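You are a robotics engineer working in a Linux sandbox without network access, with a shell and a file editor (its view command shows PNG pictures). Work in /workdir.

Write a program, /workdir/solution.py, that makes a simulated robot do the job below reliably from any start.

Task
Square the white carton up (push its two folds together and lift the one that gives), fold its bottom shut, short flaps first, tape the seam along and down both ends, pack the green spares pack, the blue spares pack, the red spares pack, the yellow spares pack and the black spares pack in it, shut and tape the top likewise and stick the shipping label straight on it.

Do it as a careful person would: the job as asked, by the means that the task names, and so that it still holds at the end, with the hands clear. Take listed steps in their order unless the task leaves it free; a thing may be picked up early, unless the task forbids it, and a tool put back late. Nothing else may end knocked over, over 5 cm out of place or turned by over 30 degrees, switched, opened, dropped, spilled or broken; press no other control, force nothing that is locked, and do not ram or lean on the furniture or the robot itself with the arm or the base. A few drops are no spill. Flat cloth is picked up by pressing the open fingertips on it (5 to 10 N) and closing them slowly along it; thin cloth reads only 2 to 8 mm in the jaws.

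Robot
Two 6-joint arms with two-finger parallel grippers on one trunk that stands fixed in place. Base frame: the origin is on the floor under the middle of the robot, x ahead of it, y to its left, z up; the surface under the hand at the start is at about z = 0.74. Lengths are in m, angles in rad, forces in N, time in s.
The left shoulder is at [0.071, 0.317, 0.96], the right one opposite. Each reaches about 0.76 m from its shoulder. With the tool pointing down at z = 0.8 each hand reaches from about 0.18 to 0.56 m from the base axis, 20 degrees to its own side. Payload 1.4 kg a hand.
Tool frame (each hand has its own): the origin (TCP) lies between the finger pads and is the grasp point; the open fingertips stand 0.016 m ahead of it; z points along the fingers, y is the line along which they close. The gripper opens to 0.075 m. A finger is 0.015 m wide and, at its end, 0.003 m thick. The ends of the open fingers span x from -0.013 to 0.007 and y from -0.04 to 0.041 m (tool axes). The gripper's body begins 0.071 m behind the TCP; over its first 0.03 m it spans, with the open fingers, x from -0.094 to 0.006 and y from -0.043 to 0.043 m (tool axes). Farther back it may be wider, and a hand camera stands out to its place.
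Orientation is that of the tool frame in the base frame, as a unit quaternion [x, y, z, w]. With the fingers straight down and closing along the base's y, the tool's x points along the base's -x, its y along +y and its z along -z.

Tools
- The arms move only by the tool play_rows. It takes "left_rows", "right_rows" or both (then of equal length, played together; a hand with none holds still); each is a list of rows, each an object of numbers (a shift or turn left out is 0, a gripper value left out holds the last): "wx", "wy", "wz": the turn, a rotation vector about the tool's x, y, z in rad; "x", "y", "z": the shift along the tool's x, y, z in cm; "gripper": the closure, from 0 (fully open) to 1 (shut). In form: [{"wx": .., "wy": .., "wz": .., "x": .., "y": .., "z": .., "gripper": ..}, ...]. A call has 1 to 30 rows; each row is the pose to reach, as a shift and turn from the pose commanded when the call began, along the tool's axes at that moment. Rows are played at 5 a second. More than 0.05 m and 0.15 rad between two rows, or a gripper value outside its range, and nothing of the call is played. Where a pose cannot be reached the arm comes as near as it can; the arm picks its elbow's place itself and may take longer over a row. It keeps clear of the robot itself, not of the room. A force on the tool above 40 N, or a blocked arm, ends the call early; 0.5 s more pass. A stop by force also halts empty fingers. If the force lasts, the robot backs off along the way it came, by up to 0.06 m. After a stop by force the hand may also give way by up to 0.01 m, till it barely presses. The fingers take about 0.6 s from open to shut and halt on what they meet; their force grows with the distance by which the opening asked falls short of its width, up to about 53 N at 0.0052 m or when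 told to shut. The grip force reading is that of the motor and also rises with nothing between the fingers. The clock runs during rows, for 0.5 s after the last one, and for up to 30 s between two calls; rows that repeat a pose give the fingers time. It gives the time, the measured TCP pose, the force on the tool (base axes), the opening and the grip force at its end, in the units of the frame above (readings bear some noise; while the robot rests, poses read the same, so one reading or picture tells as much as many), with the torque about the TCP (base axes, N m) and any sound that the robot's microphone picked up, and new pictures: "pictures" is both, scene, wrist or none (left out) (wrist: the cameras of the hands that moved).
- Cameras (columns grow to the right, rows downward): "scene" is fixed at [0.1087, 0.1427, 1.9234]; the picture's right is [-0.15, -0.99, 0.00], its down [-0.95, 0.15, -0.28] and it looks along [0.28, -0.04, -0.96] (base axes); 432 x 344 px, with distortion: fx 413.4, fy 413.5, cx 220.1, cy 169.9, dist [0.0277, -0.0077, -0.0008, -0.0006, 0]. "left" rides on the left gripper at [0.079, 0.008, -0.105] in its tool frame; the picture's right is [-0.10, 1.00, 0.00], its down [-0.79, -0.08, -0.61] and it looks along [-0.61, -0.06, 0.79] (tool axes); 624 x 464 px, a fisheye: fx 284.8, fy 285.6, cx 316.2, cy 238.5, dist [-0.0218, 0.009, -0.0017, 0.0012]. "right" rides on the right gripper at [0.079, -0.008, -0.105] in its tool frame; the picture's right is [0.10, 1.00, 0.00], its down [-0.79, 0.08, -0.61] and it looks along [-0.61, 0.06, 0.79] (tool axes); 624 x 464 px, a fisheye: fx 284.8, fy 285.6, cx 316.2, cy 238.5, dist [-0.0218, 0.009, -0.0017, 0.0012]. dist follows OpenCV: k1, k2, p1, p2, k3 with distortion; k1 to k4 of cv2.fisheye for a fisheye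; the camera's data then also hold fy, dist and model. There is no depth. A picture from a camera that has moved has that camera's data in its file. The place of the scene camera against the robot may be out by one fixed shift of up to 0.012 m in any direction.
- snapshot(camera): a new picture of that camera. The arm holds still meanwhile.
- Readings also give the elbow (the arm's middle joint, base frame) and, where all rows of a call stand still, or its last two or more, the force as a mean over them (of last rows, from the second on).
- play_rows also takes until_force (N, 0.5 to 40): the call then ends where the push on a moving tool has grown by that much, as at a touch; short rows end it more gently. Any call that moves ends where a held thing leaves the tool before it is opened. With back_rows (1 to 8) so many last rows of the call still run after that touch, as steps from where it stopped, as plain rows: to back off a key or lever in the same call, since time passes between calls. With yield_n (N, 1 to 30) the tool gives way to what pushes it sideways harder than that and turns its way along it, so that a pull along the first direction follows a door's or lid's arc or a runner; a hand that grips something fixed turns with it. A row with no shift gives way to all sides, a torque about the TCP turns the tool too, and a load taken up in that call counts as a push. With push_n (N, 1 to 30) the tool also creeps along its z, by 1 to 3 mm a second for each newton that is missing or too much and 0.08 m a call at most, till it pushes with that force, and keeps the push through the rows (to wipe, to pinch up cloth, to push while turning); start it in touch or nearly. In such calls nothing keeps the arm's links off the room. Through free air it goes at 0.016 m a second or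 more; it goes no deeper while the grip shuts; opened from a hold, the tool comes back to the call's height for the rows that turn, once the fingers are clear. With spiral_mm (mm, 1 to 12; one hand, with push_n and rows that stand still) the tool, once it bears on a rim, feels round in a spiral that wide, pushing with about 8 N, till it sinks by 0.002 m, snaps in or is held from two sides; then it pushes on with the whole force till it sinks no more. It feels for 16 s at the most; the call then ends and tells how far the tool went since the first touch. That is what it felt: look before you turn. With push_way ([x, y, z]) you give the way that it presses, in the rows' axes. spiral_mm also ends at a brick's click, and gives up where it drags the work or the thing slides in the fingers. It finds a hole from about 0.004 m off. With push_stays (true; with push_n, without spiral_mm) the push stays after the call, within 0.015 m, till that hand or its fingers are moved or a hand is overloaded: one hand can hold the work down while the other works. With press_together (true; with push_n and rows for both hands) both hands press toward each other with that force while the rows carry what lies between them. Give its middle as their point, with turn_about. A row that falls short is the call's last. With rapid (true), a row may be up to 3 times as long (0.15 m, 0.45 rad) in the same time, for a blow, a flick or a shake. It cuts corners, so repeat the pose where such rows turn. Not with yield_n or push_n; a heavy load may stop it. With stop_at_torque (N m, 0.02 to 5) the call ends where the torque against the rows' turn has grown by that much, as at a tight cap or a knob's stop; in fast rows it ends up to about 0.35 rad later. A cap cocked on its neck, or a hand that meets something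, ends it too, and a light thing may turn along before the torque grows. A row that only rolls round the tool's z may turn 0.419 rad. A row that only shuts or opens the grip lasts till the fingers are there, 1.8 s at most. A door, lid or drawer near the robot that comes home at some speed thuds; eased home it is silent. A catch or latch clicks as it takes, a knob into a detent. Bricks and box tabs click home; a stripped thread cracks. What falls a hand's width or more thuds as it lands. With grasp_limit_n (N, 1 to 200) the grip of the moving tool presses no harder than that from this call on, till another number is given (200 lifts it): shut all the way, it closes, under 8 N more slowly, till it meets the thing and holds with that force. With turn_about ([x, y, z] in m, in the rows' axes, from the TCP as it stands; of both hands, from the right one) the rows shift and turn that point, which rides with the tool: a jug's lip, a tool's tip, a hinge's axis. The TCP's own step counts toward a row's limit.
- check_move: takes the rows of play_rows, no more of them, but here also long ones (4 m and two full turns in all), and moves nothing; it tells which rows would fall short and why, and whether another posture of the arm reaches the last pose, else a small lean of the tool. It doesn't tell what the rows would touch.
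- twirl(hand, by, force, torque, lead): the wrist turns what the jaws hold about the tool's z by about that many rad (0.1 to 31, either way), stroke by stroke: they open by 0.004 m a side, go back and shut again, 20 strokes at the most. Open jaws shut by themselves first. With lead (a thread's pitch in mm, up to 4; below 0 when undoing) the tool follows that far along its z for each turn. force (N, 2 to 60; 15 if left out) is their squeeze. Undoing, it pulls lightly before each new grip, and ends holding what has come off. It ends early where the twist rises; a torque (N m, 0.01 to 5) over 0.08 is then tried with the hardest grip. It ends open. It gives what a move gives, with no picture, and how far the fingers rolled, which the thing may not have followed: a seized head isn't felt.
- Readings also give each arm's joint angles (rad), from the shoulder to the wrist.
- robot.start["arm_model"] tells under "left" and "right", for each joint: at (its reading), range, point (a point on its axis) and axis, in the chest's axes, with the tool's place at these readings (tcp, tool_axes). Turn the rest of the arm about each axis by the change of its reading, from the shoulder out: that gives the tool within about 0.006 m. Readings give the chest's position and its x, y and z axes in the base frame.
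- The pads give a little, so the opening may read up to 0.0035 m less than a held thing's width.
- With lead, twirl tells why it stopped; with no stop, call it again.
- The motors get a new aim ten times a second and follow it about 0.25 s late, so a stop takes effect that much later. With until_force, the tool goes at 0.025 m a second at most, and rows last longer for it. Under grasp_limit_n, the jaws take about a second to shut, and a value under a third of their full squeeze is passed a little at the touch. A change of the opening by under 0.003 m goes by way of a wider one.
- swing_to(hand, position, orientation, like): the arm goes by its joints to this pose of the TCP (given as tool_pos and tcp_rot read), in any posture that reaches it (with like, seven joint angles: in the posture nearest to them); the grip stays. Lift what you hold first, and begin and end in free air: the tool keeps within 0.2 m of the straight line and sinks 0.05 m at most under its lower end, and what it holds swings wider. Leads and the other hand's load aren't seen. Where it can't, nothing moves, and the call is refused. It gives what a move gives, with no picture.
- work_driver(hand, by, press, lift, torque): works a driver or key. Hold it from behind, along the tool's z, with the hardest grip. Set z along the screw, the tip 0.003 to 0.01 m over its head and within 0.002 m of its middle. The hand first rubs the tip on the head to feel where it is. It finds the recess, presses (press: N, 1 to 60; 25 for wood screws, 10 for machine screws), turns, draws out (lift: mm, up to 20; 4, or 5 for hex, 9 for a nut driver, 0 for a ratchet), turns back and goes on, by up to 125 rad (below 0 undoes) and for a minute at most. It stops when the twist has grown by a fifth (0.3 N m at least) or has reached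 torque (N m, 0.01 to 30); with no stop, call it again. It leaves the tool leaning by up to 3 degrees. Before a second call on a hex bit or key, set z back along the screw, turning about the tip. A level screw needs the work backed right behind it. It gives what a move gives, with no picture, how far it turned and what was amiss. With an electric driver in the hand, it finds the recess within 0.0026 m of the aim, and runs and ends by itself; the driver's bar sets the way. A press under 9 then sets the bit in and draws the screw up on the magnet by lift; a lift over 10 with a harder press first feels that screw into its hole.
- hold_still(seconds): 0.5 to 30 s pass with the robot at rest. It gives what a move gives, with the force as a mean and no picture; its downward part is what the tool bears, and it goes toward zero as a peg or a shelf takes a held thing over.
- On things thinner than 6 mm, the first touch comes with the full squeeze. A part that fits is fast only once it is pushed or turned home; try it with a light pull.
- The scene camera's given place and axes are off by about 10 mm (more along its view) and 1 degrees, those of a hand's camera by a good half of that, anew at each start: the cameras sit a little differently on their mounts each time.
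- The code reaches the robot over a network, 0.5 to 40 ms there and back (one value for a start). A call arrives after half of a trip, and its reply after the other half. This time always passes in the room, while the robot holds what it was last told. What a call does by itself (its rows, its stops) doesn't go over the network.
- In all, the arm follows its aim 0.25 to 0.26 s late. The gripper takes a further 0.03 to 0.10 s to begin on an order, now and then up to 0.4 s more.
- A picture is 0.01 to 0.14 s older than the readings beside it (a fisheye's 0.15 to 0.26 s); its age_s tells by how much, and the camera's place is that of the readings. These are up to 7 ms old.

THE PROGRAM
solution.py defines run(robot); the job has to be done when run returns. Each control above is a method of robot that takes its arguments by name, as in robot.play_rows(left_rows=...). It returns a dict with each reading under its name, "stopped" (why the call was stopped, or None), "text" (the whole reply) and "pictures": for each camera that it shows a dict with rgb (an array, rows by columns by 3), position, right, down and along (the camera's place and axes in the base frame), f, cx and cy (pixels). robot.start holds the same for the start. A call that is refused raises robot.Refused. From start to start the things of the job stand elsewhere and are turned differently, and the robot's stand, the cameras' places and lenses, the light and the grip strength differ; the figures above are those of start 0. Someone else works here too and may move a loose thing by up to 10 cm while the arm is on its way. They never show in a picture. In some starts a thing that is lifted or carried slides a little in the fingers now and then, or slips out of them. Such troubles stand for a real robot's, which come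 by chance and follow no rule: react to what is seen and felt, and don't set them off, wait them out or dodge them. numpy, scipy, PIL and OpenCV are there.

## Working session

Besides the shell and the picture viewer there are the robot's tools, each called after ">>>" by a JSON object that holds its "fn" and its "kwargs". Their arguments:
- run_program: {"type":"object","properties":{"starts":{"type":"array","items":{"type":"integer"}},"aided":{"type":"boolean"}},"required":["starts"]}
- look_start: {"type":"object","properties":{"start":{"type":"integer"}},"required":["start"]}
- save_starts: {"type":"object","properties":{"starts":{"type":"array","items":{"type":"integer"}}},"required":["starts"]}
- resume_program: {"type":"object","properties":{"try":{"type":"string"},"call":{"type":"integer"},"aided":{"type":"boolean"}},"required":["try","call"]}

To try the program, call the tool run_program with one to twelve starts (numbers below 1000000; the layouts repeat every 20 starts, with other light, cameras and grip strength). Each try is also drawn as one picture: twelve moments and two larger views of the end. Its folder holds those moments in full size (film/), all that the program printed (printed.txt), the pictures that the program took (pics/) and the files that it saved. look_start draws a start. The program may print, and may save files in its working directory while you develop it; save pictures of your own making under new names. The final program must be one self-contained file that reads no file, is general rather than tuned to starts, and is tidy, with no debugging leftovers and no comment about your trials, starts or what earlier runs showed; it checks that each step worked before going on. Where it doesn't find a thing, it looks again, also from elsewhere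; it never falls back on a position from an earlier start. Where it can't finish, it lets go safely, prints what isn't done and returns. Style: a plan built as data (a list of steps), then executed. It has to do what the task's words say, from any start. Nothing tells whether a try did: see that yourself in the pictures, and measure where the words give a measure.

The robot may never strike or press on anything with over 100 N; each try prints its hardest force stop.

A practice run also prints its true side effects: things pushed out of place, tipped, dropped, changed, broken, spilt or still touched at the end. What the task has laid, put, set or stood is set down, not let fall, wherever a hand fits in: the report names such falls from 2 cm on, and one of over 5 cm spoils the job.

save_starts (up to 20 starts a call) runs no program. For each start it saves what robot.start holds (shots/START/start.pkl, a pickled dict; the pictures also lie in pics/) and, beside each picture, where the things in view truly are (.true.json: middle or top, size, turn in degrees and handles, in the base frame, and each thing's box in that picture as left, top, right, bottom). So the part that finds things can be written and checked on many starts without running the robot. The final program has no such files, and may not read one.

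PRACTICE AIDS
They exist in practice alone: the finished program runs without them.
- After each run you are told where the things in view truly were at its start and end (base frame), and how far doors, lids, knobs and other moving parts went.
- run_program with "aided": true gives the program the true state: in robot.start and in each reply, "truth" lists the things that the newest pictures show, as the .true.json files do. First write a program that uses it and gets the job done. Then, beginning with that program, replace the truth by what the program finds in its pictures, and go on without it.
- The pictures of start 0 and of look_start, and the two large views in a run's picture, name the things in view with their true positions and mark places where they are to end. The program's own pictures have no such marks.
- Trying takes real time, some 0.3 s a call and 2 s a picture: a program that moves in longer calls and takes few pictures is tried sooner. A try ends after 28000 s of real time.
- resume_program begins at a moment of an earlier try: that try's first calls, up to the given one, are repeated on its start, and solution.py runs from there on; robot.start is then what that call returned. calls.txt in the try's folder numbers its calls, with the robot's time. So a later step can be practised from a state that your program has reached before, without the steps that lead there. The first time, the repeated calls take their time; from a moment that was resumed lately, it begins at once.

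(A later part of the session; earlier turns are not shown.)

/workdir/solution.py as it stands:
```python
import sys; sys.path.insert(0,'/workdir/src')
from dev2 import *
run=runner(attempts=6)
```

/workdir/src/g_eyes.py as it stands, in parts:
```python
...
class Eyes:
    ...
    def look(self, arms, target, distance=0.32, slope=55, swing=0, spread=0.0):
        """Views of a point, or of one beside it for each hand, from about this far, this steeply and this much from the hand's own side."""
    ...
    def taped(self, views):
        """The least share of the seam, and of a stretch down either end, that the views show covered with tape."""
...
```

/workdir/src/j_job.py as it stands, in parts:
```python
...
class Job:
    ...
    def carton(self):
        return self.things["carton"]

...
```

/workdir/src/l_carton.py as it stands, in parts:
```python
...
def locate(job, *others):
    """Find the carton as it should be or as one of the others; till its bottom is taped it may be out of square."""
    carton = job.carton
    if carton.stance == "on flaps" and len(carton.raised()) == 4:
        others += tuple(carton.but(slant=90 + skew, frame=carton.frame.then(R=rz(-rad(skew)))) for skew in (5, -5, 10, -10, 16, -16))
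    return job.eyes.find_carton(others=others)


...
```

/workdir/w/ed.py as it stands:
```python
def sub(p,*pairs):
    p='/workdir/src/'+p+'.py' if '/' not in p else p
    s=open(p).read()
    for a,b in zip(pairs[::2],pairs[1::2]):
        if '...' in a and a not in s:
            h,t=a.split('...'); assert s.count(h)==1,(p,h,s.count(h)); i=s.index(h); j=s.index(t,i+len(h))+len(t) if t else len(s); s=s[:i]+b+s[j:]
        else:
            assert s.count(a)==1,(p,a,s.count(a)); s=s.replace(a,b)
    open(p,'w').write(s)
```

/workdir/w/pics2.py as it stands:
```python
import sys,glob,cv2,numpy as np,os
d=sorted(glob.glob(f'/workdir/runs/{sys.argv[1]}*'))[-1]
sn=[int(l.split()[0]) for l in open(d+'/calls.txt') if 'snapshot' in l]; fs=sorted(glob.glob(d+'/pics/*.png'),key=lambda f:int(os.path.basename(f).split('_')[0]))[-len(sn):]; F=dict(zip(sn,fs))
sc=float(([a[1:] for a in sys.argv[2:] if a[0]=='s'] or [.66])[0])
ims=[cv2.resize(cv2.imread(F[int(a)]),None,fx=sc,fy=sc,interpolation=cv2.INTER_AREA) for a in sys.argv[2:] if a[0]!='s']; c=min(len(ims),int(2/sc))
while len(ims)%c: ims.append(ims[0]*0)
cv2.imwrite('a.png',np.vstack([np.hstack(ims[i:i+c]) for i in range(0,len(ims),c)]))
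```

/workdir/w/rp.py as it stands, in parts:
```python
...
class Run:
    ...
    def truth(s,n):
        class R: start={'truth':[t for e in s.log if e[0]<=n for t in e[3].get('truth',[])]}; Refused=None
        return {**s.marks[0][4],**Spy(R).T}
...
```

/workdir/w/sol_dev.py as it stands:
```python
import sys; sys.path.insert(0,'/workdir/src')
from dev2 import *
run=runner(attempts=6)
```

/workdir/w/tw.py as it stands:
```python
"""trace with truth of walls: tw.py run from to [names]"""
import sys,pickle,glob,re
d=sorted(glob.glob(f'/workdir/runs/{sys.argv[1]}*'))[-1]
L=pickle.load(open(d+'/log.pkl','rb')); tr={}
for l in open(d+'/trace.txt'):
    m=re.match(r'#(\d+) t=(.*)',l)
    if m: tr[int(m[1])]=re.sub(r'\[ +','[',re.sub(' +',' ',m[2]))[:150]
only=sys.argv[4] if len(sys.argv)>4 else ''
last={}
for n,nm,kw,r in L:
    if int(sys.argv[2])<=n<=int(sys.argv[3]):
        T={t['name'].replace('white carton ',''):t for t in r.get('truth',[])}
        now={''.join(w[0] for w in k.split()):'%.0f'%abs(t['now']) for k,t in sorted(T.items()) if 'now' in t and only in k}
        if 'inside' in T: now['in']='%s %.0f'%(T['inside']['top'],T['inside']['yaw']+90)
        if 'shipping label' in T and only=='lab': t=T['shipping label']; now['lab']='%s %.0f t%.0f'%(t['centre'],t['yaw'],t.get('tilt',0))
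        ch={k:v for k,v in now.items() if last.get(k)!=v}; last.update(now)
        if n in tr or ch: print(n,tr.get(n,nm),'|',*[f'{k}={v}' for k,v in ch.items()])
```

```bash
cd /workdir/w; python tw.py 104_start92 405 419 zzz | cut -c1-200; python - <<'E'
from rp import *
R=Run('104_start92')
for e in R.log:
    if e[0] in (417,418,423,424,428,432) and 'left_tool_pos' in e[3]:
        r=e[3]; print(e[0],r['left_tool_pos'],r.get('left_joint angles'),r.get('left_elbow'),(r['stopped'] or '')[:60]); 
        if e[0]==424: print(r['text'][:400]); print([[round(v,2) for v in row.values()] for row in e[2]['left_rows'][:12]])
T=R.truth(424); print(T['black'],T['inside'])
E
python pics2.py 104_start92 421 422 414 2>&1 | tail -1
```

```text
406 786 rest:36 R e[1 1 0] F[0 0 -2] w59.8 m0.09  |
408 792 stow:216 L e[-5 3 -5] F[3 -2 -1] w39.6 m0.69  |
409 796 stow:218 L e[-2 4 0] F[-1 0 -2] w39.6 m0.99  |
410 797 stow:225 L e[0 1 -1] F[1 -2 1] w47.8 m0.99  |
411 799 stow:227 L e[1 -1 0] F[1 1 -2] w47.8 m0.69  |
412 803 take:68 L e[2 0 -1] F[2 0 1] w59.8 m0.10  |
415 806 take:70 L e[-2 0 1] F[-1 0 0] w59.8 m0.15  |
416 807 take:72 L e[-1 1 0] F[-1 -1 1] w34.3 m0.15  |
417 808 take:76 L e[-1 1 -2] F[2 0 -4] w34.3 m0.12  |
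419 814 stow:213 R e[-3 1 -2] F[0 -1 1] w59.8 m0.18  |
417 [0.5415, 0.3294, 0.7944] [0.089, 1.204, 0.0, 0.744, 1.253, 1.798, -0.932] [0.3249, 0.276, 1.0551] 
418 [0.5417, 0.3297, 0.7969] [0.087, 1.203, 0.0, 0.737, 1.26, 1.798, -0.934] [0.3251, 0.277, 1.055] 
423 [0.542, 0.3297, 0.7974] [0.087, 1.203, 0.0, 0.735, 1.262, 1.798, -0.934] [0.3251, 0.277, 1.055] 
424 [0.6056, 0.3962, 0.9527] [-0.073, 1.016, 0.0, 0.473, 1.241, 1.707, -0.864] [0.304, 0.3181, 1.0989] stopped in row 9 (left hand): the force on the tool passed i
clock: 823.5
left_tool_pos: [0.6056, 0.3962, 0.9527]
left_tcp_rot: [0.363, 0.907, 0.152, 0.152]
left_contact_force: [4.7, 1.1, 0.4]
left_torque: [-0.05, 0.02, 0.02]
left_gripper_width: 0.0343
left_finger_force: 50.6
left_joint angles: [-0.073, 1.016, 0.0, 0.473, 1.241, 1.707, -0.864]
left_elbow: [0.304, 0.3181, 1.0989]
right_tool_pos: [0.2621, -0.3291, 0.993]
right_tcp_rot: [-0.406, 0.913, 0.011, 
[[0.46, 1.42, -2.27, -0.03, -0.06, -0.06], [1.27, 2.95, -4.69, -0.07, -0.1, -0.11], [2.23, 4.33, -7.17, -0.11, -0.15, -0.15], [3.34, 5.58, -9.69, -0.15, -0.19, -0.19], [4.59, 6.66, -12.25, -0.2, -0.23, -0.24], [5.95, 7.57, -14.83, -0.24, -0.28, -0.28], [7.43, 8.3, -17.43, -0.29, -0.32, -0.32], [8.99, 8.85, -20.03, -0.33, -0.36, -0.36], [6.7, 7.59, -20.14, -0.3, -0.41, -0.48], [4.67, 6.05, -20.33, -0.25, -0.46, -0.61], [2.65, 4.45, -20.57, -0.2, -0.5, -0.74], [0.66, 2.78, -20.85, -0.14, -0.53, -0.87]]
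428 [0.5995, 0.3958, 0.9414] [-0.073, 1.026, 0.0, 0.49, 1.257, 1.707, -0.864] [0.3049, 0.3179, 1.097] stopped in row 1 (left hand): the force on the tool passed i
432 [0.5383, 0.3282, 0.7999] [0.089, 1.201, 0.0, 0.728, 1.285, 1.789, -0.925] [0.3249, 0.2759, 1.0561] 
{'name': 'spares pack', 'centre': [0.581, 0.409, 0.912], 'size': [0.06, 0.036, 0.024], 'yaw': -51.0, 'tilt': 29, 'foot_top_z': [0.885, 0.939], 'n': 0} {'name': 'white carton inside', 'top': [0.489, 0.084, 0.829], 'size': [0.228, 0.158], 'yaw': -90.0, 'n': 0}
KeyError: 422
```

```bash
cd /workdir/w; grep -n "Q_LOW" ../src/*.py | cut -c1-220; cat ../src/m_label.py
```

```text
../src/a_base.py:14:Q_LOW = np.array([-2.5, -1.53, 0.27, -1.53, -1.53, -2.05])
../src/b_rig.py:77:        return q, min(np.min(q - Q_LOW), np.min(Q_HIGH - q), spare)
../src/b_rig.py:96:        P, R = arm_points(self.hand, np.clip(q + self.strain(q, goal) + self.drag, Q_LOW - 0.01, Q_HIGH + 0.01))
../src/f_plan.py:111:                q = np.clip(q, Q_LOW + 0.08, Q_HIGH - 0.08)
from l_carton import *


def take_label(job):
    """Peel the label off its feeder by its free end."""
    right = job.right
    if job.holds_label():
        return
    job.rest(job.left)
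    knack, gun = label_knack(job.things["feeder"]), job.things["gun"]
    rooms = [job.layout.try_knack(knack, job.carton, {**job.things, "gun": gun.moved(frame)})[0] for frame in (gun.frame, job.gun_home)]
    if rooms[0] < min(rooms[1], knack.enough) - 0.002:
        return_gun(job)
    job.eyes.find(right, "feeder")
    tilt, *hold = job.layout.style(knack)
    offered = offered_label(job.things["feeder"])
    before, *pinch = label_pinching(offered, tilt, *hold)
    job.go({right: before})
    shut, job.label_hold = pinch[-1], hold
    right.burden = np.c_[Frame(shut.p, shut.R).local(shut.spot + DANGLING_LABEL @ offered.R.T), np.full(len(DANGLING_LABEL), 0.02)]
    job.move({right: pinch}, speed=0.03, rest=3)
    job.move({right: label_holding(offered, LABEL_PEEL, tilt, *hold)}, speed=0.03)
    if not job.holds_label():
        raise Trouble("the label is not in the right hand")


def spread_label(job):
    """Lay the held label lengthwise on the near half of the top, its free end first, and pin it there while the hand lets go."""
    (left, right), hold = job.arms, job.label_hold
    job.go({right: label_holding(label_place(job.carton.top), LABEL_LAY, LABEL_TILT, *hold)[0]}, speed=0.15)
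    job.eyes.find_carton([left])
    if not job.holds_label():
        raise Trouble("the label has slipped from the right hand")
    place = label_place(job.carton.top)
    job.move({right: label_holding(place, LABEL_LAY, LABEL_TILT, *hold)}, speed=0.04)
    right.burden, job.label_hold = NOTHING, None
    pin = lambda *style: [dabbing(left, place(X * 0.025), style, up, grip=1) for up in (0.04, 0)]
    over, on = pin(*job.planner.choose(left, "pin the label", DAB_STYLES, pin, touch=["carton"], width=0))
    job.go({left: over})
    job.move({left: [on, on.but(push=-6 * UP)]}, speed=0.05)
    job.move({right: label_holding(place, [(0, 0.005)], LABEL_TILT, *hold, 0.011)}, rest=2)
    job.move({right: label_holding(place, [(-0.04, 0.007)], LABEL_TILT, *hold, 0.011)}, speed=0.02)
    job.move({right: right.goal.but(UP * 0.05)})
    job.move({left: [on, over]}, speed=0.05)


def lay_label(job):
    """See that the label comes to lie on the carton."""
    if job.holds_label():
        spread_label(job)
    job.eyes.label_slant(locate(job))


def press_label(job):
    """Press the label down all over."""
    left = job.left
    if job.retrying:
        locate(job)
    top, dab = job.carton.top, ((0.02, 0), (0, 0), (0, 10), (0, 10), (0, 0), (0.02, 0))
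    job.go({left: label_pressing(left, top, 0.045, 0.04)})
    job.move({left: [label_pressing(left, top, along, *key) for along in np.linspace(0.045, -0.045, 6) for key in dab]}, speed=0.06)
    if abs(job.eyes.label_slant(locate(job))) > 8:
        print("Not done: the shipping label is stuck on, but not straight.")
```

```bash
cd /workdir/w; python - <<'E'
from ed import sub
sub('f_plan','q = np.clip(q, Q_LOW + 0.08, Q_HIGH - 0.08)','q = np.clip(q, Q_LOW + 0.08 + BENT_ELBOW, Q_HIGH - 0.08)','ROOMY, TIGHT = 0.025, -0.008\n','ROOMY, TIGHT = 0.025, -0.008\nBENT_ELBOW = np.array([0, 0, 0.35, 0, 0, 0])\n')
sub('l_carton','''    eyes = job.eyes
    return eyes.taped(locate(job)) > TAPED or eyes.taped(eyes.look(job.arms, job.carton.top.p, 0.3, 45, 50, HALF_LENGTH)) > TAPED
''','''    share = job.eyes.taped(locate(job))
    if share <= TAPED:
        with suppress(Trouble):
            share = job.eyes.taped(job.eyes.look(job.arms, job.carton.top.p, 0.3, 45, 50, HALF_LENGTH))
    return share > TAPED
''')
E
cp sol_dev.py ../solution.py; python dry2.py 0 15 2>&1 | tail -3 | cut -c1-200; du -sh ../runs; df -h /workdir | tail -1
```

```text
   
15: [2 24s sim 12]p(41,30,-1) s(44,4,0) t(42,0,0) b(47,-4,10) p(44,8,0) t(47,-10,0) l(45,8,0) G(29,-19,-80) spare 0.021 DONE sim 866 calls 324 cpu 54
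   slide:155 r box 0.0
5.5G	../runs
/dev/vda        252G  7.2G   75G   9% /
```

>>> {"fn": "run_program", "kwargs": {"starts": [95,88,100,101,102,103,104,105,106,107], "aided": true}}

```text
start 95: the program ran to its end; ended at 802 s after 407 calls; force stops 0; side effects: ship carton right is still touched; ship carton left is still touched; picture: runs/105_start95/film.png
truly, at the start (base frame, m): spares pack middle [0.693, 0.422, 0.76], turned 67.0 degrees; white carton inside top [0.367, 0.297, 0.828], turned -91.0 degrees; spares pack middle [0.31, 0.481, 0.756], turned -108.0 degrees; spares pack middle [0.536, 0.522, 0.753], turned 97.0 degrees; spares pack middle [0.351, 0.591, 0.755], turned -114.0 degrees; spares pack middle [0.44, 0.543, 0.752], turned 7.0 degrees; shipping label middle [0.694, -0.191, 0.815], turned -110.0 degrees; white carton back bottom flap middle [0.314, 0.128, 0.752], turned to 0.0 degrees (shut 90.0, open 0.0); white carton back wall middle [0.408, 0.126, 0.752], turned to 178.0 degrees (shut 90.0, open 0.0); white carton left bottom flap middle [0.322, 0.333, 0.749], turned to 0.0 degrees (shut 90.0, open 0.0); white carton front bottom flap middle [0.318, 0.298, 0.742], turned to 0.0 degrees (shut 90.0, open 0.0); white carton left wall middle [0.412, 0.331, 0.749], turned to 2.0 degrees (shut 90.0, open 0.0); white carton back top flap middle [0.502, 0.125, 0.752], turned to 0.0 degrees (shut 90.0, open 0.0); white carton left top flap middle [0.502, 0.33, 0.749], turned to 0.0 degrees (shut 90.0, open 0.0); white carton front top flap middle [0.505, 0.294, 0.742], turned to 0.0 degrees (shut 90.0, open 0.0); red tape gun middle [0.464, -0.156, 0.769], turned 2.0 degrees
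truly, at the end (base frame, m): white carton middle [0.387, -0.136, 0.876], turned -89.0 degrees; spares pack middle [0.693, 0.422, 0.76], turned 67.0 degrees; white carton inside top [0.474, -0.134, 0.921], turned -89.0 degrees; spares pack middle [0.31, 0.481, 0.756], turned -108.0 degrees; spares pack middle [0.536, 0.522, 0.753], turned 97.0 degrees; spares pack middle [0.351, 0.591, 0.755], turned -114.0 degrees; spares pack middle [0.44, 0.543, 0.752], turned 7.0 degrees; shipping label middle [0.694, -0.191, 0.815], turned -110.0 degrees; white carton left wall middle [0.471, -0.015, 0.876], turned to 88.0 degrees (shut 90.0, open 0.0); white carton right wall middle [0.477, -0.259, 0.876], turned to 88.0 degrees (shut 90.0, open 0.0); white carton left bottom flap middle [0.471, -0.058, 0.923], turned to 90.0 degrees (shut 90.0, open 0.0); white carton right bottom flap middle [0.477, -0.216, 0.923], turned to 90.0 degrees (shut 90.0, open 0.0); white carton left top flap middle [0.471, -0.016, 0.787], turned to 0.9 degrees (shut 90.0, open 0.0); red tape gun middle [0.547, 0.015, 0.789], turned 152.0 degrees; white carton front bottom flap middle [0.43, -0.135, 0.927], turned to 90.2 degrees (shut 90.0, open 0.0); white carton back bottom flap middle [0.518, -0.139, 0.927], turned to 90.0 degrees (shut 90.0, open 0.0)
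truly, parts that move: white carton back bottom flap turns from 90 (shut) to 0 (open) degrees: 0 at the start, 0 to 90.3 on the way, 90 at the end; white carton back wall turns from 90 (shut) to 0 (open) degrees: 178 at the start, 46.9 to 178 on the way, 92 at the end; white carton left bottom flap turns from 90 (shut) to 0 (open) degrees: 0 at the start, -0.1 to 132.4 on the way, 90 at the end; white carton front bottom flap turns from 90 (shut) to 0 (open) degrees: 0 at the start, -1.8 to 90.3 on the way, 90.2 at the end; white carton left wall turns from 90 (shut) to 0 (open) degrees: 2 at the start, 2 to 103.7 on the way, 88 at the end; white carton back top flap turns from 90 (shut) to 0 (open) degrees: 0 at the start, 0 to 0.7 on the way, 0.7 at the end; white carton left top flap turns from 90 (shut) to 0 (open) degrees: 0 at the start, -0.1 to 0.9 on the way, 0.9 at the end; white carton front top flap turns from 90 (shut) to 0 (open) degrees: 0 at the start, -1.9 to 0.8 on the way, 0 at the end
55 76 TROUBLE 84 2 the move was stopped: stopped in row 7 (right hand): the held thing left the tool; the commanded pose is now the measured one
101 101 149 160 174 188 216 TROUBLE 249 9 the move was stopped: stopped in row 7 (right hand): the held thing left the tool; the commanded pose is now the measured one
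Trouble: the gun is not to be seen.
TROUBLE 293 9 the left hand does not reach [0.435 0.068 0.876]
TROUBLE 323 9 the left hand does not reach [0.463 0.005 0.876]
TROUBLE 352 9 the left hand does not reach [0.463 0.003 0.876]
TROUBLE 379 9 the left hand does not reach [0.462 0.009 0.876]

 ['tape_seam:306', 'fetch_back:189', 'slide:155', 'move:24', 'move:170', 'play:17', 'play:175', 'order:93'] Trouble('the left hand does not reach [0.453 0.025 0.876]')
t 802.5 real 883

start 88: the program ran to its end; ended at 1274 s after 617 calls; force stops 0; side effects: none; picture: runs/105_start88/film.png
truly, at the start (base frame, m): spares pack middle [0.627, 0.457, 0.76], turned -72.0 degrees; white carton inside top [0.455, 0.19, 0.828], turned -90.0 degrees; spares pack middle [0.443, 0.406, 0.756], turned -91.0 degrees; spares pack middle [0.563, 0.341, 0.753], turned -177.0 degrees; spares pack middle [0.49, 0.57, 0.755], turned 68.0 degrees; spares pack middle [0.674, 0.292, 0.752], turned -99.0 degrees; shipping label middle [0.605, -0.355, 0.815], turned -90.0 degrees; white carton back bottom flap middle [0.406, 0.02, 0.752], turned to 0.0 degrees (shut 90.0, open 0.0); white carton right bottom flap middle [0.41, -0.015, 0.745], turned to -0.0 degrees (shut 90.0, open 0.0); white carton back wall middle [0.5, 0.02, 0.752], turned to 178.0 degrees (shut 90.0, open 0.0); white carton front bottom flap middle [0.406, 0.19, 0.742], turned to 0.0 degrees (shut 90.0, open 0.0); white carton left bottom flap middle [0.41, 0.225, 0.749], turned to 0.0 degrees (shut 90.0, open 0.0); red tape gun middle [0.513, -0.206, 0.769], turned 2.0 degrees; white carton back top flap middle [0.594, 0.02, 0.752], turned to 0.0 degrees (shut 90.0, open 0.0); white carton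 left wall middle [0.5, 0.225, 0.749], turned to 2.0 degrees (shut 90.0, open 0.0); white carton front top flap middle [0.594, 0.19, 0.742], turned to 0.0 degrees (shut 90.0, open 0.0)
truly, at the end (base frame, m): white carton middle [0.51, 0.003, 0.792], turned -90.0 degrees; shipping label middle [0.379, 0.004, 0.845], turned 0.0 degrees; white carton left wall middle [0.423, 0.125, 0.792], turned to 89.3 degrees (shut 90.0, open 0.0); white carton right wall middle [0.422, -0.119, 0.792], turned to 89.3 degrees (shut 90.0, open 0.0); white carton left top flap middle [0.424, 0.082, 0.839], turned to 89.9 degrees (shut 90.0, open 0.0); white carton right top flap middle [0.422, -0.076, 0.839], turned to 89.9 degrees (shut 90.0, open 0.0); red tape gun middle [0.515, -0.209, 0.769], turned 4.0 degrees; white carton back top flap middle [0.379, 0.002, 0.843], turned to 90.2 degrees (shut 90.0, open 0.0); white carton back wall middle [0.336, 0.003, 0.792], turned to 90.7 degrees (shut 90.0, open 0.0); white carton front top flap middle [0.466, 0.004, 0.843], turned to 90.1 degrees (shut 90.0, open 0.0); label feeder middle [0.631, -0.355, 0.777], turned -90.0 degrees
truly, parts that move: white carton back bottom flap turns from 90 (shut) to 0 (open) degrees: 0 at the start, 0 to 90.3 on the way, 90 at the end; white carton right bottom flap turns from 90 (shut) to 0 (open) degrees: -0 at the start, -0.2 to 132.5 on the way, 89.7 at the end; white carton back wall turns from 90 (shut) to 0 (open) degrees: 178 at the start, 46 to 178 on the way, 90.7 at the end; white carton front bottom flap turns from 90 (shut) to 0 (open) degrees: 0 at the start, 0 to 90.3 on the way, 90 at the end; white carton left bottom flap turns from 90 (shut) to 0 (open) degrees: 0 at the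 start, -0.3 to 136.3 on the way, 89.7 at the end; white carton back top flap turns from 90 (shut) to 0 (open) degrees: 0 at the start, 0 to 90.3 on the way, 90.2 at the end; white carton left wall turns from 90 (shut) to 0 (open) degrees: 2 at the start, 2 to 103.8 on the way, 89.3 at the end; white carton front top flap turns from 90 (shut) to 0 (open) degrees: 0 at the start, -3.8 to 90.3 on the way, 90.1 at the end
55 74 85 114 161 172 185 198 226 TROUBLE 270 9 the tape does not cover the seam and both ends
277 288 299 TROUBLE 319 12 the move was stopped: stopped in row 3 (left hand): the held thing left the tool; the commanded pose is now the measured one
TROUBLE 340 12 the move was stopped: stopped in row 8 (left hand): the held thing left the tool; the commanded pose is now the measured one
364 380 398 435 460 473 487 515 554 565 575 593 602 616 617 t 1273.6 real 1218

start 100: the program ran to its end; ended at 1223 s after 608 calls; force stops 0; side effects: none; picture: runs/105_start100/film.png
truly, at the start (base frame, m): white carton middle [0.366, 0.153, 0.742], turned -73.0 degrees; spares pack middle [0.649, 0.178, 0.76], turned 89.0 degrees; white carton inside top [0.323, 0.14, 0.828], turned -73.0 degrees; spares pack middle [0.455, 0.547, 0.756], turned 20.0 degrees; spares pack middle [0.442, 0.365, 0.753], turned -110.0 degrees; spares pack middle [0.551, 0.447, 0.755], turned -124.0 degrees; spares pack middle [0.594, 0.312, 0.752], turned -43.0 degrees; shipping label middle [0.622, -0.415, 0.815], turned -126.0 degrees; white carton back bottom flap middle [0.324, -0.037, 0.752], turned to 0.0 degrees (shut 90.0, open 0.0); white carton back wall middle [0.414, -0.01, 0.752], turned to 178.0 degrees (shut 90.0, open 0.0); white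 carton front bottom flap middle [0.276, 0.126, 0.742], turned to 0.0 degrees (shut 90.0, open 0.0); white carton left bottom flap middle [0.269, 0.161, 0.749], turned to 0.0 degrees (shut 90.0, open 0.0); white carton left wall middle [0.356, 0.187, 0.749], turned to 2.0 degrees (shut 90.0, open 0.0); white carton back top flap middle [0.504, 0.017, 0.752], turned to 0.0 degrees (shut 90.0, open 0.0); white carton left top flap middle [0.442, 0.212, 0.749], turned to 0.0 degrees (shut 90.0, open 0.0); white carton front top flap middle [0.456, 0.18, 0.742], turned to 0.0 degrees (shut 90.0, open 0.0)
truly, at the end (base frame, m): white carton middle [0.517, 0.003, 0.792], turned -92.0 degrees; shipping label middle [0.385, 0.009, 0.845], turned -3.0 degrees; red tape gun middle [0.463, -0.258, 0.769], turned 3.0 degrees; white carton right wall middle [0.425, -0.119, 0.792], turned to 87.8 degrees (shut 90.0, open 0.0); white carton left wall middle [0.434, 0.125, 0.792], turned to 87.8 degrees (shut 90.0, open 0.0); white carton right top flap middle [0.425, -0.076, 0.839], turned to 89.9 degrees (shut 90.0, open 0.0); white carton left top flap middle [0.434, 0.082, 0.839], turned to 89.9 degrees (shut 90.0, open 0.0); white carton back top flap middle [0.386, 0.001, 0.843], turned to 90.2 degrees (shut 90.0, open 0.0); white carton back wall middle [0.343, 0.003, 0.792], turned to 92.2 degrees (shut 90.0, open 0.0); white carton front top flap middle [0.474, 0.005, 0.843], turned to 90.1 degrees (shut 90.0, open 0.0); label feeder middle [0.643, -0.43, 0.777], turned -126.0 degrees
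truly, parts that move: white carton back bottom flap turns from 90 (shut) to 0 (open) degrees: 0 at the start, 0 to 90.3 on the way, 90 at the end; white carton back wall turns from 90 (shut) to 0 (open) degrees: 178 at the start, 46 to 178 on the way, 92.2 at the end; white carton front bottom flap turns from 90 (shut) to 0 (open) degrees: 0 at the start, 0 to 90.3 on the way, 90 at the end; white carton left bottom flap turns from 90 (shut) to 0 (open) degrees: 0 at the start, -0.8 to 136.6 on the way, 89.7 at the end; white carton left wall turns from 90 (shut) to 0 (open) degrees: 2 at the start, 2 to 102.6 on the way, 87.8 at the end; white carton back top flap turns from 90 (shut) to 0 (open) degrees: 0 at the start, -1.1 to 90.3 on the way, 90.2 at the end; white carton left top flap turns from 90 (shut) to 0 (open) degrees: 0 at the start, -0.6 to 115.1 on the way, 89.9 at the end; white carton front top flap turns from 90 (shut) to 0 (open) degrees: 0 at the start, -7.3 to 90.3 on the way, 90.1 at the end
55 74 85 115 161 172 185 198 226 266 277 288 308 324 TROUBLE 329 14 the red is not in the left hand
TROUBLE 338 14 the red was not where it had been
368 413 450 464 477 505 545 556 566 584 593 607 608 t 1223.3 real 1197

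start 101: the program ran to its end; ended at 1159 s after 566 calls; force stops 1, the hardest at 51 N; side effects: none; picture: runs/105_start101/film.png
truly, at the start (base frame, m): white carton middle [0.266, 0.048, 0.742], turned -90.0 degrees; spares pack middle [0.5, 0.417, 0.76], turned -126.0 degrees; white carton inside top [0.221, 0.048, 0.828], turned -90.0 degrees; spares pack middle [0.283, 0.449, 0.756], turned -109.0 degrees; spares pack middle [0.261, 0.292, 0.753], turned 172.0 degrees; spares pack middle [0.43, 0.3, 0.755], turned 39.0 degrees; spares pack middle [0.485, 0.146, 0.752], turned -167.0 degrees; shipping label middle [0.52, -0.534, 0.815], turned -117.0 degrees; white carton left wall middle [0.266, 0.083, 0.749], turned to 2.0 degrees (shut 90.0, open 0.0); white carton front top flap middle [0.36, 0.048, 0.742], turned to 0.0 degrees (shut 90.0, open 0.0); white carton left top flap middle [0.356, 0.083, 0.749], turned to 0.0 degrees (shut 90.0, open 0.0); white carton back wall middle [0.267, -0.122, 0.752], turned to 178.0 degrees (shut 90.0, open 0.0); white carton front bottom flap middle [0.172, 0.048, 0.742], turned to 0.0 degrees (shut 90.0, open 0.0); white carton left bottom flap middle [0.176, 0.083, 0.749], turned to 0.0 degrees (shut 90.0, open 0.0); white carton back top flap middle [0.36, -0.122, 0.752], turned to 0.0 degrees (shut 90.0, open 0.0); white carton back bottom flap middle [0.173, -0.122, 0.752], turned to 0.0 degrees (shut 90.0, open 0.0)
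truly, at the end (base frame, m): white carton middle [0.515, 0.003, 0.792], turned -92.0 degrees; shipping label middle [0.384, 0.008, 0.845], turned -2.0 degrees; red tape gun middle [0.365, -0.36, 0.769], turned 3.0 degrees; white carton right wall middle [0.424, -0.119, 0.792], turned to 87.8 degrees (shut 90.0, open 0.0); white carton left wall middle [0.433, 0.124, 0.792], turned to 87.8 degrees (shut 90.0, open 0.0); white carton right top flap middle [0.424, -0.076, 0.839], turned to 89.9 degrees (shut 90.0, open 0.0); white carton left top flap middle [0.433, 0.081, 0.839], turned to 89.9 degrees (shut 90.0, open 0.0); white carton back top flap middle [0.385, 0.001, 0.843], turned to 90.2 degrees (shut 90.0, open 0.0); white carton back wall middle [0.342, 0.002, 0.792], turned to 92.2 degrees (shut 90.0, open 0.0); white carton front top flap middle [0.472, 0.004, 0.843], turned to 90.1 degrees (shut 90.0, open 0.0); label feeder middle [0.543, -0.546, 0.777], turned -117.0 degrees
truly, parts that move: white carton left wall turns from 90 (shut) to 0 (open) degrees: 2 at the start, 2 to 104.6 on the way, 87.8 at the end; white carton front top flap turns from 90 (shut) to 0 (open) degrees: 0 at the start, -3.5 to 90.3 on the way, 90.1 at the end; white carton left top flap turns from 90 (shut) to 0 (open) degrees: 0 at the start, -0.1 to 125.8 on the way, 89.9 at the end; white carton back wall turns from 90 (shut) to 0 (open) degrees: 178 at the start, 45 to 178 on the way, 92.2 at the end; white carton front bottom flap turns from 90 (shut) to 0 (open) degrees: 0 at the start, 0 to 90.3 on the way, 90 at the end; white carton left bottom flap turns from 90 (shut) to 0 (open) degrees: 0 at the start, -0.2 to 133.3 on the way, 89.7 at the end; white carton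 back top flap turns from 90 (shut) to 0 (open) degrees: 0 at the start, -1.5 to 90.3 on the way, 90.2 at the end; white carton back bottom flap turns from 90 (shut) to 0 (open) degrees: 0 at the start, 0 to 90.3 on the way, 90 at the end
54 72 83 114 171 182 196 209 237 277 288 299 317 335 TROUBLE 340 14 the move was stopped: stopped in row 5 (left hand): the force on the tool passed its limit at 51 N (the readings are from after the stop); the commanded pose is now the measured one
372 390 407 420 433 462 503 514 524 542 551 565 566 t 1159.3 real 1231

start 102: the program ran to its end; ended at 433 s after 159 calls; force stops 6, the hardest at 65 N; side effects: ship gun is still touched; picture: runs/105_start102/film.png
truly, at the start (base frame, m): spares pack middle [0.42, 0.562, 0.76], turned -155.0 degrees; white carton inside top [0.274, 0.261, 0.828], turned -70.0 degrees; spares pack middle [0.294, 0.673, 0.756], turned 10.0 degrees; spares pack middle [0.522, 0.347, 0.753], turned 129.0 degrees; spares pack middle [0.214, 0.456, 0.755], turned 88.0 degrees; spares pack middle [0.564, 0.203, 0.752], turned -30.0 degrees; shipping label middle [0.353, -0.316, 0.815], turned -89.0 degrees; white carton back bottom flap middle [0.287, 0.085, 0.752], turned to 0.0 degrees (shut 90.0, open 0.0); white carton back wall middle [0.375, 0.118, 0.752], turned to 178.0 degrees (shut 90.0, open 0.0); white carton left wall middle [0.303, 0.31, 0.749], turned to 2.0 degrees (shut 90.0, open 0.0); white carton left top flap middle [0.387, 0.341, 0.749], turned to 0.0 degrees (shut 90.0, open 0.0); red tape gun middle [0.364, -0.156, 0.769], turned 2.0 degrees; white carton front top flap middle [0.403, 0.31, 0.742], turned to 0.0 degrees (shut 90.0, open 0.0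); white carton left bottom flap middle [0.219, 0.278, 0.749], turned to 0.0 degrees (shut 90.0, open 0.0); white carton front bottom flap middle [0.228, 0.244, 0.742], turned to 0.0 degrees (shut 90.0, open 0.0); white carton back top flap middle [0.463, 0.15, 0.752], turned to 0.0 degrees (shut 90.0, open 0.0)
truly, at the end (base frame, m): spares pack middle [0.42, 0.562, 0.76], turned -155.0 degrees; white carton inside top [0.274, 0.261, 0.828], turned -70.0 degrees; spares pack middle [0.294, 0.673, 0.756], turned 10.0 degrees; spares pack middle [0.522, 0.347, 0.753], turned 129.0 degrees; spares pack middle [0.214, 0.456, 0.755], turned 88.0 degrees; spares pack middle [0.564, 0.203, 0.752], turned -30.0 degrees; shipping label middle [0.399, -0.304, 0.815], turned -97.0 degrees; red tape gun middle [0.3, -0.257, 0.839], turned -85.0 degrees; label feeder middle [0.382, -0.314, 0.777], turned -92.0 degrees; white carton left wall middle [0.303, 0.31, 0.749], turned to 2.0 degrees (shut 90.0, open 0.0); white carton left bottom flap middle [0.219, 0.278, 0.749], turned to 0.0 degrees (shut 90.0, open 0.0); white carton front bottom flap middle [0.228, 0.244, 0.742], turned to 0.0 degrees (shut 90.0, open 0.0); white carton right bottom flap middle [0.303, 0.053, 0.745], turned to -0.0 degrees (shut 90.0, open 0.0); white carton left top flap middle [0.387, 0.341, 0.749], turned to 0.0 degrees (shut 90.0, open 0.0); white carton front top flap middle [0.403, 0.31, 0.742], turned to 0.0 degrees (shut 90.0, open 0.0); white carton back bottom flap middle [0.287, 0.085, 0.752], turned to 0.0 degrees (shut 90.0, open 0.0)
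truly, parts that move: white carton back bottom flap turns from 90 (shut) to 0 (open) degrees: 0 at the start, 0 to 0 on the way, 0 at the end; white carton back wall turns from 90 (shut) to 0 (open) degrees: 178 at the start, 178 to 178 on the way, 178 at the end; white carton left wall turns from 90 (shut) to 0 (open) degrees: 2 at the start, 2 to 2 on the way, 2 at the end; white carton left top flap turns from 90 (shut) to 0 (open) degrees: 0 at the start, 0 to 0 on the way, 0 at the end; white carton front top flap turns from 90 (shut) to 0 (open) degrees: 0 at the start, 0 to 0 on the way, 0 at the end; white carton left bottom flap turns from 90 (shut) to 0 (open) degrees: 0 at the start, 0 to 0 on the way, 0 at the end; white carton front bottom flap turns from 90 (shut) to 0 (open) degrees: 0 at the start, 0 to 0 on the way, 0 at the end; white carton back top flap turns from 90 (shut) to 0 (open) degrees: 0 at the start, 0 to 0 on the way, 0 at the end
55 76 TROUBLE 84 2 the move was stopped: stopped in row 15 (right hand): the force on the tool passed its limit at 51 N (the readings are from after the stop); the commanded pose is now the measured one
TROUBLE 99 2 the move was stopped: stopped in row 19 (right hand): the force on the tool passed its limit at 48 N (the readings are from after the stop); the commanded pose is now the measured one
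TROUBLE 114 2 the move was stopped: stopped in row 21 (right hand): the force on the tool passed its limit at 46 N (the readings are from after the stop); the commanded pose is now the measured one
TROUBLE 129 2 the move was stopped: stopped in row 27 (right hand): the force on the tool passed its limit at 65 N (the readings are from after the stop); the commanded pose is now the measured one
TROUBLE 144 2 the move was stopped: stopped in row 20 (right hand): the force on the tool passed its limit at 65 N (the readings are from after the stop); the commanded pose is now the measured one

 ['ready_gun:66', 'carry:106', 'put:91', 'go:27', 'go:153', 'move:170', 'play:17', 'play:188', 'note:134'] Trouble('the move was stopped: stopped in row 16 (right hand): the force on the tool passed its limit at 62 N (the readings are from after the stop); the commanded pose is now the measured one')
t 433.1 real 725

start 103: the program ran to its end; ended at 1183 s after 598 calls; force stops 0; side effects: none; picture: runs/105_start103/film.png
truly, at the start (base frame, m): white carton middle [0.352, 0.189, 0.742], turned -90.0 degrees; spares pack middle [0.381, 0.397, 0.76], turned -114.0 degrees; white carton inside top [0.307, 0.188, 0.828], turned -90.0 degrees; spares pack middle [0.284, 0.377, 0.756], turned 81.0 degrees; spares pack middle [0.508, 0.479, 0.753], turned 25.0 degrees; spares pack middle [0.318, 0.532, 0.755], turned 76.0 degrees; spares pack middle [0.526, 0.184, 0.752], turned -98.0 degrees; shipping label middle [0.406, -0.4, 0.815], turned -109.0 degrees; white carton back bottom flap middle [0.259, 0.018, 0.752], turned to 0.0 degrees (shut 90.0, open 0.0); white carton back wall middle [0.353, 0.019, 0.752], turned to 178.0 degrees (shut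 90.0, open 0.0); white carton left bottom flap middle [0.262, 0.223, 0.749], turned to 0.0 degrees (shut 90.0, open 0.0); white carton back top flap middle [0.447, 0.02, 0.752], turned to 0.0 degrees (shut 90.0, open 0.0); white carton front bottom flap middle [0.258, 0.188, 0.742], turned to 0.0 degrees (shut 90.0, open 0.0); white carton left wall middle [0.352, 0.224, 0.749], turned to 2.0 degrees (shut 90.0, open 0.0); white carton left top flap middle [0.441, 0.225, 0.749], turned to 0.0 degrees (shut 90.0, open 0.0); red tape gun middle [0.363, -0.206, 0.769], turned 2.0 degrees
truly, at the end (base frame, m): white carton middle [0.568, 0.044, 0.792], turned -91.0 degrees; spares pack middle [0.592, 0.318, 0.752], turned -86.0 degrees; shipping label middle [0.438, 0.045, 0.845], turned -2.0 degrees; label feeder middle [0.431, -0.408, 0.777], turned -109.0 degrees; red tape gun middle [0.367, -0.207, 0.769], turned 3.0 degrees; white carton left wall middle [0.482, 0.165, 0.792], turned to 88.6 degrees (shut 90.0, open 0.0); white carton left top flap middle [0.483, 0.121, 0.839], turned to 89.9 degrees (shut 90.0, open 0.0); white carton back top flap middle [0.437, 0.041, 0.843], turned to 90.2 degrees (shut 90.0, open 0.0); white carton back wall middle [0.394, 0.042, 0.792], turned to 91.4 degrees (shut 90.0, open 0.0); white carton right wall middle [0.48, -0.079, 0.792], turned to 88.6 degrees (shut 90.0, open 0.0); white carton right top flap middle [0.479, -0.036, 0.839], turned to 89.9 degrees (shut 90.0, open 0.0); white carton front top flap middle [0.524, 0.044, 0.843], turned to 90.1 degrees (shut 90.0, open 0.0)
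truly, parts that move: white carton back bottom flap turns from 90 (shut) to 0 (open) degrees: 0 at the start, 0 to 90.3 on the way, 90 at the end; white carton back wall turns from 90 (shut) to 0 (open) degrees: 178 at the start, 45.7 to 178 on the way, 91.4 at the end; white carton left bottom flap turns from 90 (shut) to 0 (open) degrees: 0 at the start, -0.4 to 133.1 on the way, 89.7 at the end; white carton back top flap turns from 90 (shut) to 0 (open) degrees: 0 at the start, 0 to 90.3 on the way, 90.2 at the end; white carton front bottom flap turns from 90 (shut) to 0 (open) degrees: 0 at the start, 0 to 90.3 on the way, 90 at the end; white carton left wall turns from 90 (shut) to 0 (open) degrees: 2 at the start, 2 to 103.4 on the way, 88.6 at the end; white carton left top flap turns from 90 (shut) to 0 (open) degrees: 0 at the start, 0 to 126.2 on the way, 89.9 at the end; white carton front top flap turns from 90 (shut) to 0 (open) degrees: 0 at the start, -2.6 to 90.3 on the way, 90.1 at the end
55 74 85 106 152 163 177 190 218 259 270 281 TROUBLE 288 12 the green is not in the left hand
TROUBLE 297 12 the green was not where it had been
327 344 360 389 TROUBLE 402 16 the move was stopped: stopped in row 9 (left hand): the held thing left the tool; the commanded pose is now the measured one
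420 TROUBLE 424 17 the carton was not where it had been
450 463 492 532 543 552 574 583 597 598 t 1182.7 real 1135

start 104: the program ran to its end; ended at 1136 s after 561 calls; force stops 0; side effects: none; picture: runs/105_start104/film.png
truly, at the start (base frame, m): white carton middle [0.4, 0.09, 0.742], turned -90.0 degrees; spares pack middle [0.431, 0.296, 0.76], turned -175.0 degrees; white carton inside top [0.355, 0.09, 0.828], turned -90.0 degrees; spares pack middle [0.371, 0.424, 0.756], turned -133.0 degrees; spares pack middle [0.589, 0.209, 0.753], turned 11.0 degrees; spares pack middle [0.26, 0.388, 0.755], turned -140.0 degrees; spares pack middle [0.615, 0.298, 0.752], turned 109.0 degrees; shipping label middle [0.505, -0.455, 0.815], turned -90.0 degrees; white carton back bottom flap middle [0.306, -0.08, 0.752], turned to 0.0 degrees (shut 90.0, open 0.0); white carton back wall middle [0.4, -0.08, 0.752], turned to 178.0 degrees (shut 90.0, open 0.0); white carton front bottom flap middle [0.306, 0.09, 0.742], turned to 0.0 degrees (shut 90.0, open 0.0); white carton left bottom flap middle [0.31, 0.125, 0.749], turned to 0.0 degrees (shut 90.0, open 0.0); white carton left wall middle [0.4, 0.125, 0.749], turned to 2.0 degrees (shut 90.0, open 0.0); white carton back top flap middle [0.494, -0.08, 0.752], turned to 0.0 degrees (shut 90.0, open 0.0); white carton front top flap middle [0.494, 0.09, 0.742], turned to 0.0 degrees (shut 90.0, open 0.0); white carton left top flap middle [0.49, 0.125, 0.749], turned to 0.0 degrees (shut 90.0, open 0.0)
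truly, at the end (base frame, m): white carton middle [0.513, 0.005, 0.792], turned -91.0 degrees; shipping label middle [0.383, 0.011, 0.845], turned -3.0 degrees; red tape gun middle [0.414, -0.307, 0.769], turned 4.0 degrees; white carton left wall middle [0.429, 0.126, 0.792], turned to 88.0 degrees (shut 90.0, open 0.0); white carton right wall middle [0.423, -0.118, 0.792], turned to 88.0 degrees (shut 90.0, open 0.0); white carton left top flap middle [0.429, 0.082, 0.839], turned to 89.9 degrees (shut 90.0, open 0.0); white carton right top flap middle [0.423, -0.075, 0.839], turned to 89.9 degrees (shut 90.0, open 0.0); label feeder middle [0.531, -0.455, 0.777], turned -90.0 degrees; white carton back top flap middle [0.382, 0.002, 0.843], turned to 90.1 degrees (shut 90.0, open 0.0); white carton back wall middle [0.339, 0.003, 0.792], turned to 92.0 degrees (shut 90.0, open 0.0); white carton front top flap middle [0.47, 0.006, 0.843], turned to 90.1 degrees (shut 90.0, open 0.0)
truly, parts that move: white carton back bottom flap turns from 90 (shut) to 0 (open) degrees: 0 at the start, 0 to 90.3 on the way, 90 at the end; white carton back wall turns from 90 (shut) to 0 (open) degrees: 178 at the start, 45 to 178 on the way, 92 at the end; white carton front bottom flap turns from 90 (shut) to 0 (open) degrees: 0 at the start, 0 to 90.3 on the way, 90 at the end; white carton left bottom flap turns from 90 (shut) to 0 (open) degrees: 0 at the start, -0.4 to 135.3 on the way, 89.7 at the end; white carton left wall turns from 90 (shut) to 0 (open) degrees: 2 at the start, 2 to 104.4 on the way, 88 at the end; white carton back top flap turns from 90 (shut) to 0 (open) degrees: 0 at the start, 0 to 90.3 on the way, 90.1 at the end; white carton front top flap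 turns from 90 (shut) to 0 (open) degrees: 0 at the start, -2.6 to 90.3 on the way, 90.1 at the end; white carton left top flap turns from 90 (shut) to 0 (open) degrees: 0 at the start, -0.9 to 115 on the way, 89.9 at the end
55 74 85 TROUBLE 91 3 the green is not in the left hand
TROUBLE 100 3 the green was not where it had been
132 179 190 203 216 245 285 296 307 326 342 358 386 403 416 TROUBLE 421 18 the carton was not where it had been
437 462 501 509 519 537 546 560 561 t 1135.5 real 1096

start 105: the program ran to its end; ended at 1162 s after 570 calls; force stops 0; side effects: ship label is still touched; picture: runs/105_start105/film.png
truly, at the start (base frame, m): white carton middle [0.36, 0.13, 0.742], turned -102.0 degrees; spares pack middle [0.611, 0.331, 0.76], turned 113.0 degrees; white carton inside top [0.317, 0.139, 0.828], turned -102.0 degrees; spares pack middle [0.429, 0.353, 0.756], turned 57.0 degrees; spares pack middle [0.487, 0.529, 0.753], turned 34.0 degrees; spares pack middle [0.517, 0.347, 0.755], turned 99.0 degrees; spares pack middle [0.298, 0.328, 0.752], turned 51.0 degrees; shipping label middle [0.392, -0.433, 0.815], turned -80.0 degrees; white carton back bottom flap middle [0.234, -0.017, 0.752], turned to 0.0 degrees (shut 90.0, open 0.0); white carton back wall middle [0.326, -0.036, 0.752], turned to 178.0 degrees (shut 90.0, open 0.0); white carton back top flap middle [0.418, -0.055, 0.752], turned to 0.0 degrees (shut 90.0, open 0.0); white carton left bottom flap middle [0.279, 0.183, 0.749], turned to 0.0 degrees (shut 90.0, open 0.0); white carton front bottom flap middle [0.268, 0.149, 0.742], turned to 0.0 degrees (shut 90.0, open 0.0); white carton left wall middle [0.367, 0.165, 0.749], turned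 to 2.0 degrees (shut 90.0, open 0.0); white carton front top flap middle [0.452, 0.111, 0.742], turned to 0.0 degrees (shut 90.0, open 0.0); white carton left top flap middle [0.456, 0.146, 0.749], turned to 0.0 degrees (shut 90.0, open 0.0)
truly, at the end (base frame, m): white carton middle [0.489, 0.006, 0.792], turned -91.0 degrees; shipping label middle [0.323, -0.337, 0.978], turned 109.0 degrees; white carton right top flap middle [0.4, -0.073, 0.839], turned to 89.9 degrees (shut 90.0, open 0.0); white carton right wall middle [0.4, -0.116, 0.792], turned to 88.8 degrees (shut 90.0, open 0.0); label feeder middle [0.418, -0.429, 0.777], turned -80.0 degrees; white carton left wall middle [0.404, 0.127, 0.792], turned to 88.8 degrees (shut 90.0, open 0.0); white carton left top flap middle [0.405, 0.084, 0.839], turned to 89.9 degrees (shut 90.0, open 0.0); white carton back top flap middle [0.359, 0.004, 0.843], turned to 90.2 degrees (shut 90.0, open 0.0); white carton back wall middle [0.316, 0.005, 0.792], turned to 91.2 degrees (shut 90.0, open 0.0); white carton front top flap middle [0.446, 0.006, 0.843], turned to 90.2 degrees (shut 90.0, open 0.0); red tape gun middle [0.575, -0.386, 0.769], turned -79.0 degrees
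truly, parts that move: white carton back bottom flap turns from 90 (shut) to 0 (open) degrees: 0 at the start, 0 to 90.3 on the way, 90 at the end; white carton back wall turns from 90 (shut) to 0 (open) degrees: 178 at the start, 46.2 to 178 on the way, 91.2 at the end; white carton back top flap turns from 90 (shut) to 0 (open) degrees: 0 at the start, 0 to 90.3 on the way, 90.2 at the end; white carton left bottom flap turns from 90 (shut) to 0 (open) degrees: 0 at the start, -0.2 to 133.9 on the way, 89.7 at the end; white carton front bottom flap turns from 90 (shut) to 0 (open) degrees: 0 at the start, 0 to 90.3 on the way, 90 at the end; white carton left wall turns from 90 (shut) to 0 (open) degrees: 2 at the start, 2 to 103.3 on the way, 88.8 at the end; white carton front top flap turns from 90 (shut) to 0 (open) degrees: 0 at the start, -3.3 to 90.3 on the way, 90.2 at the end; white carton left top flap turns from 90 (shut) to 0 (open) degrees: 0 at the start, -0.5 to 125.9 on the way, 89.9 at the end
54 72 83 104 160 171 184 197 225 266 277 288 318 334 350 367 383 396 409 437 478 489 TROUBLE 500 22 the label is not in the right hand
TROUBLE 514 22 the feeder is not to be seen
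TROUBLE 528 22 the feeder is not to be seen
TROUBLE 542 22 the feeder is not to be seen
TROUBLE 556 22 the feeder is not to be seen

 ['take_label:14', 'find:95'] Trouble('the feeder is not to be seen')
t 1161.9 real 1178

start 106: the program ran to its end; ended at 1179 s after 572 calls; force stops 0; side effects: none; picture: runs/105_start106/film.png
truly, at the start (base frame, m): white carton middle [0.393, 0.21, 0.742], turned -71.0 degrees; spares pack middle [0.58, 0.432, 0.76], turned -120.0 degrees; white carton inside top [0.351, 0.196, 0.828], turned -71.0 degrees; spares pack middle [0.3, 0.443, 0.756], turned -1.0 degrees; spares pack middle [0.515, 0.545, 0.753], turned -34.0 degrees; spares pack middle [0.441, 0.417, 0.755], turned 158.0 degrees; spares pack middle [0.621, 0.265, 0.752], turned 116.0 degrees; shipping label middle [0.532, -0.37, 0.815], turned -121.0 degrees; white carton back bottom flap middle [0.359, 0.019, 0.752], turned to 0.0 degrees (shut 90.0, open 0.0); white carton back wall middle [0.448, 0.049, 0.752], turned to 178.0 degrees (shut 90.0, open 0.0); white carton front bottom flap middle [0.304, 0.18, 0.742], turned to 0.0 degrees (shut 90.0, open 0.0); white carton left bottom flap middle [0.297, 0.214, 0.749], turned to 0.0 degrees (shut 90.0, open 0.0); white carton left wall middle [0.382, 0.243, 0.749], turned to 2.0 degrees (shut 90.0, open 0.0); red tape gun middle [0.414, -0.206, 0.769], turned 2.0 degrees; white carton left top flap middle [0.467, 0.272, 0.749], turned to 0.0 degrees (shut 90.0, open 0.0); white carton back top flap middle [0.537, 0.079, 0.752], turned to 0.0 degrees (shut 90.0, open 0.0)
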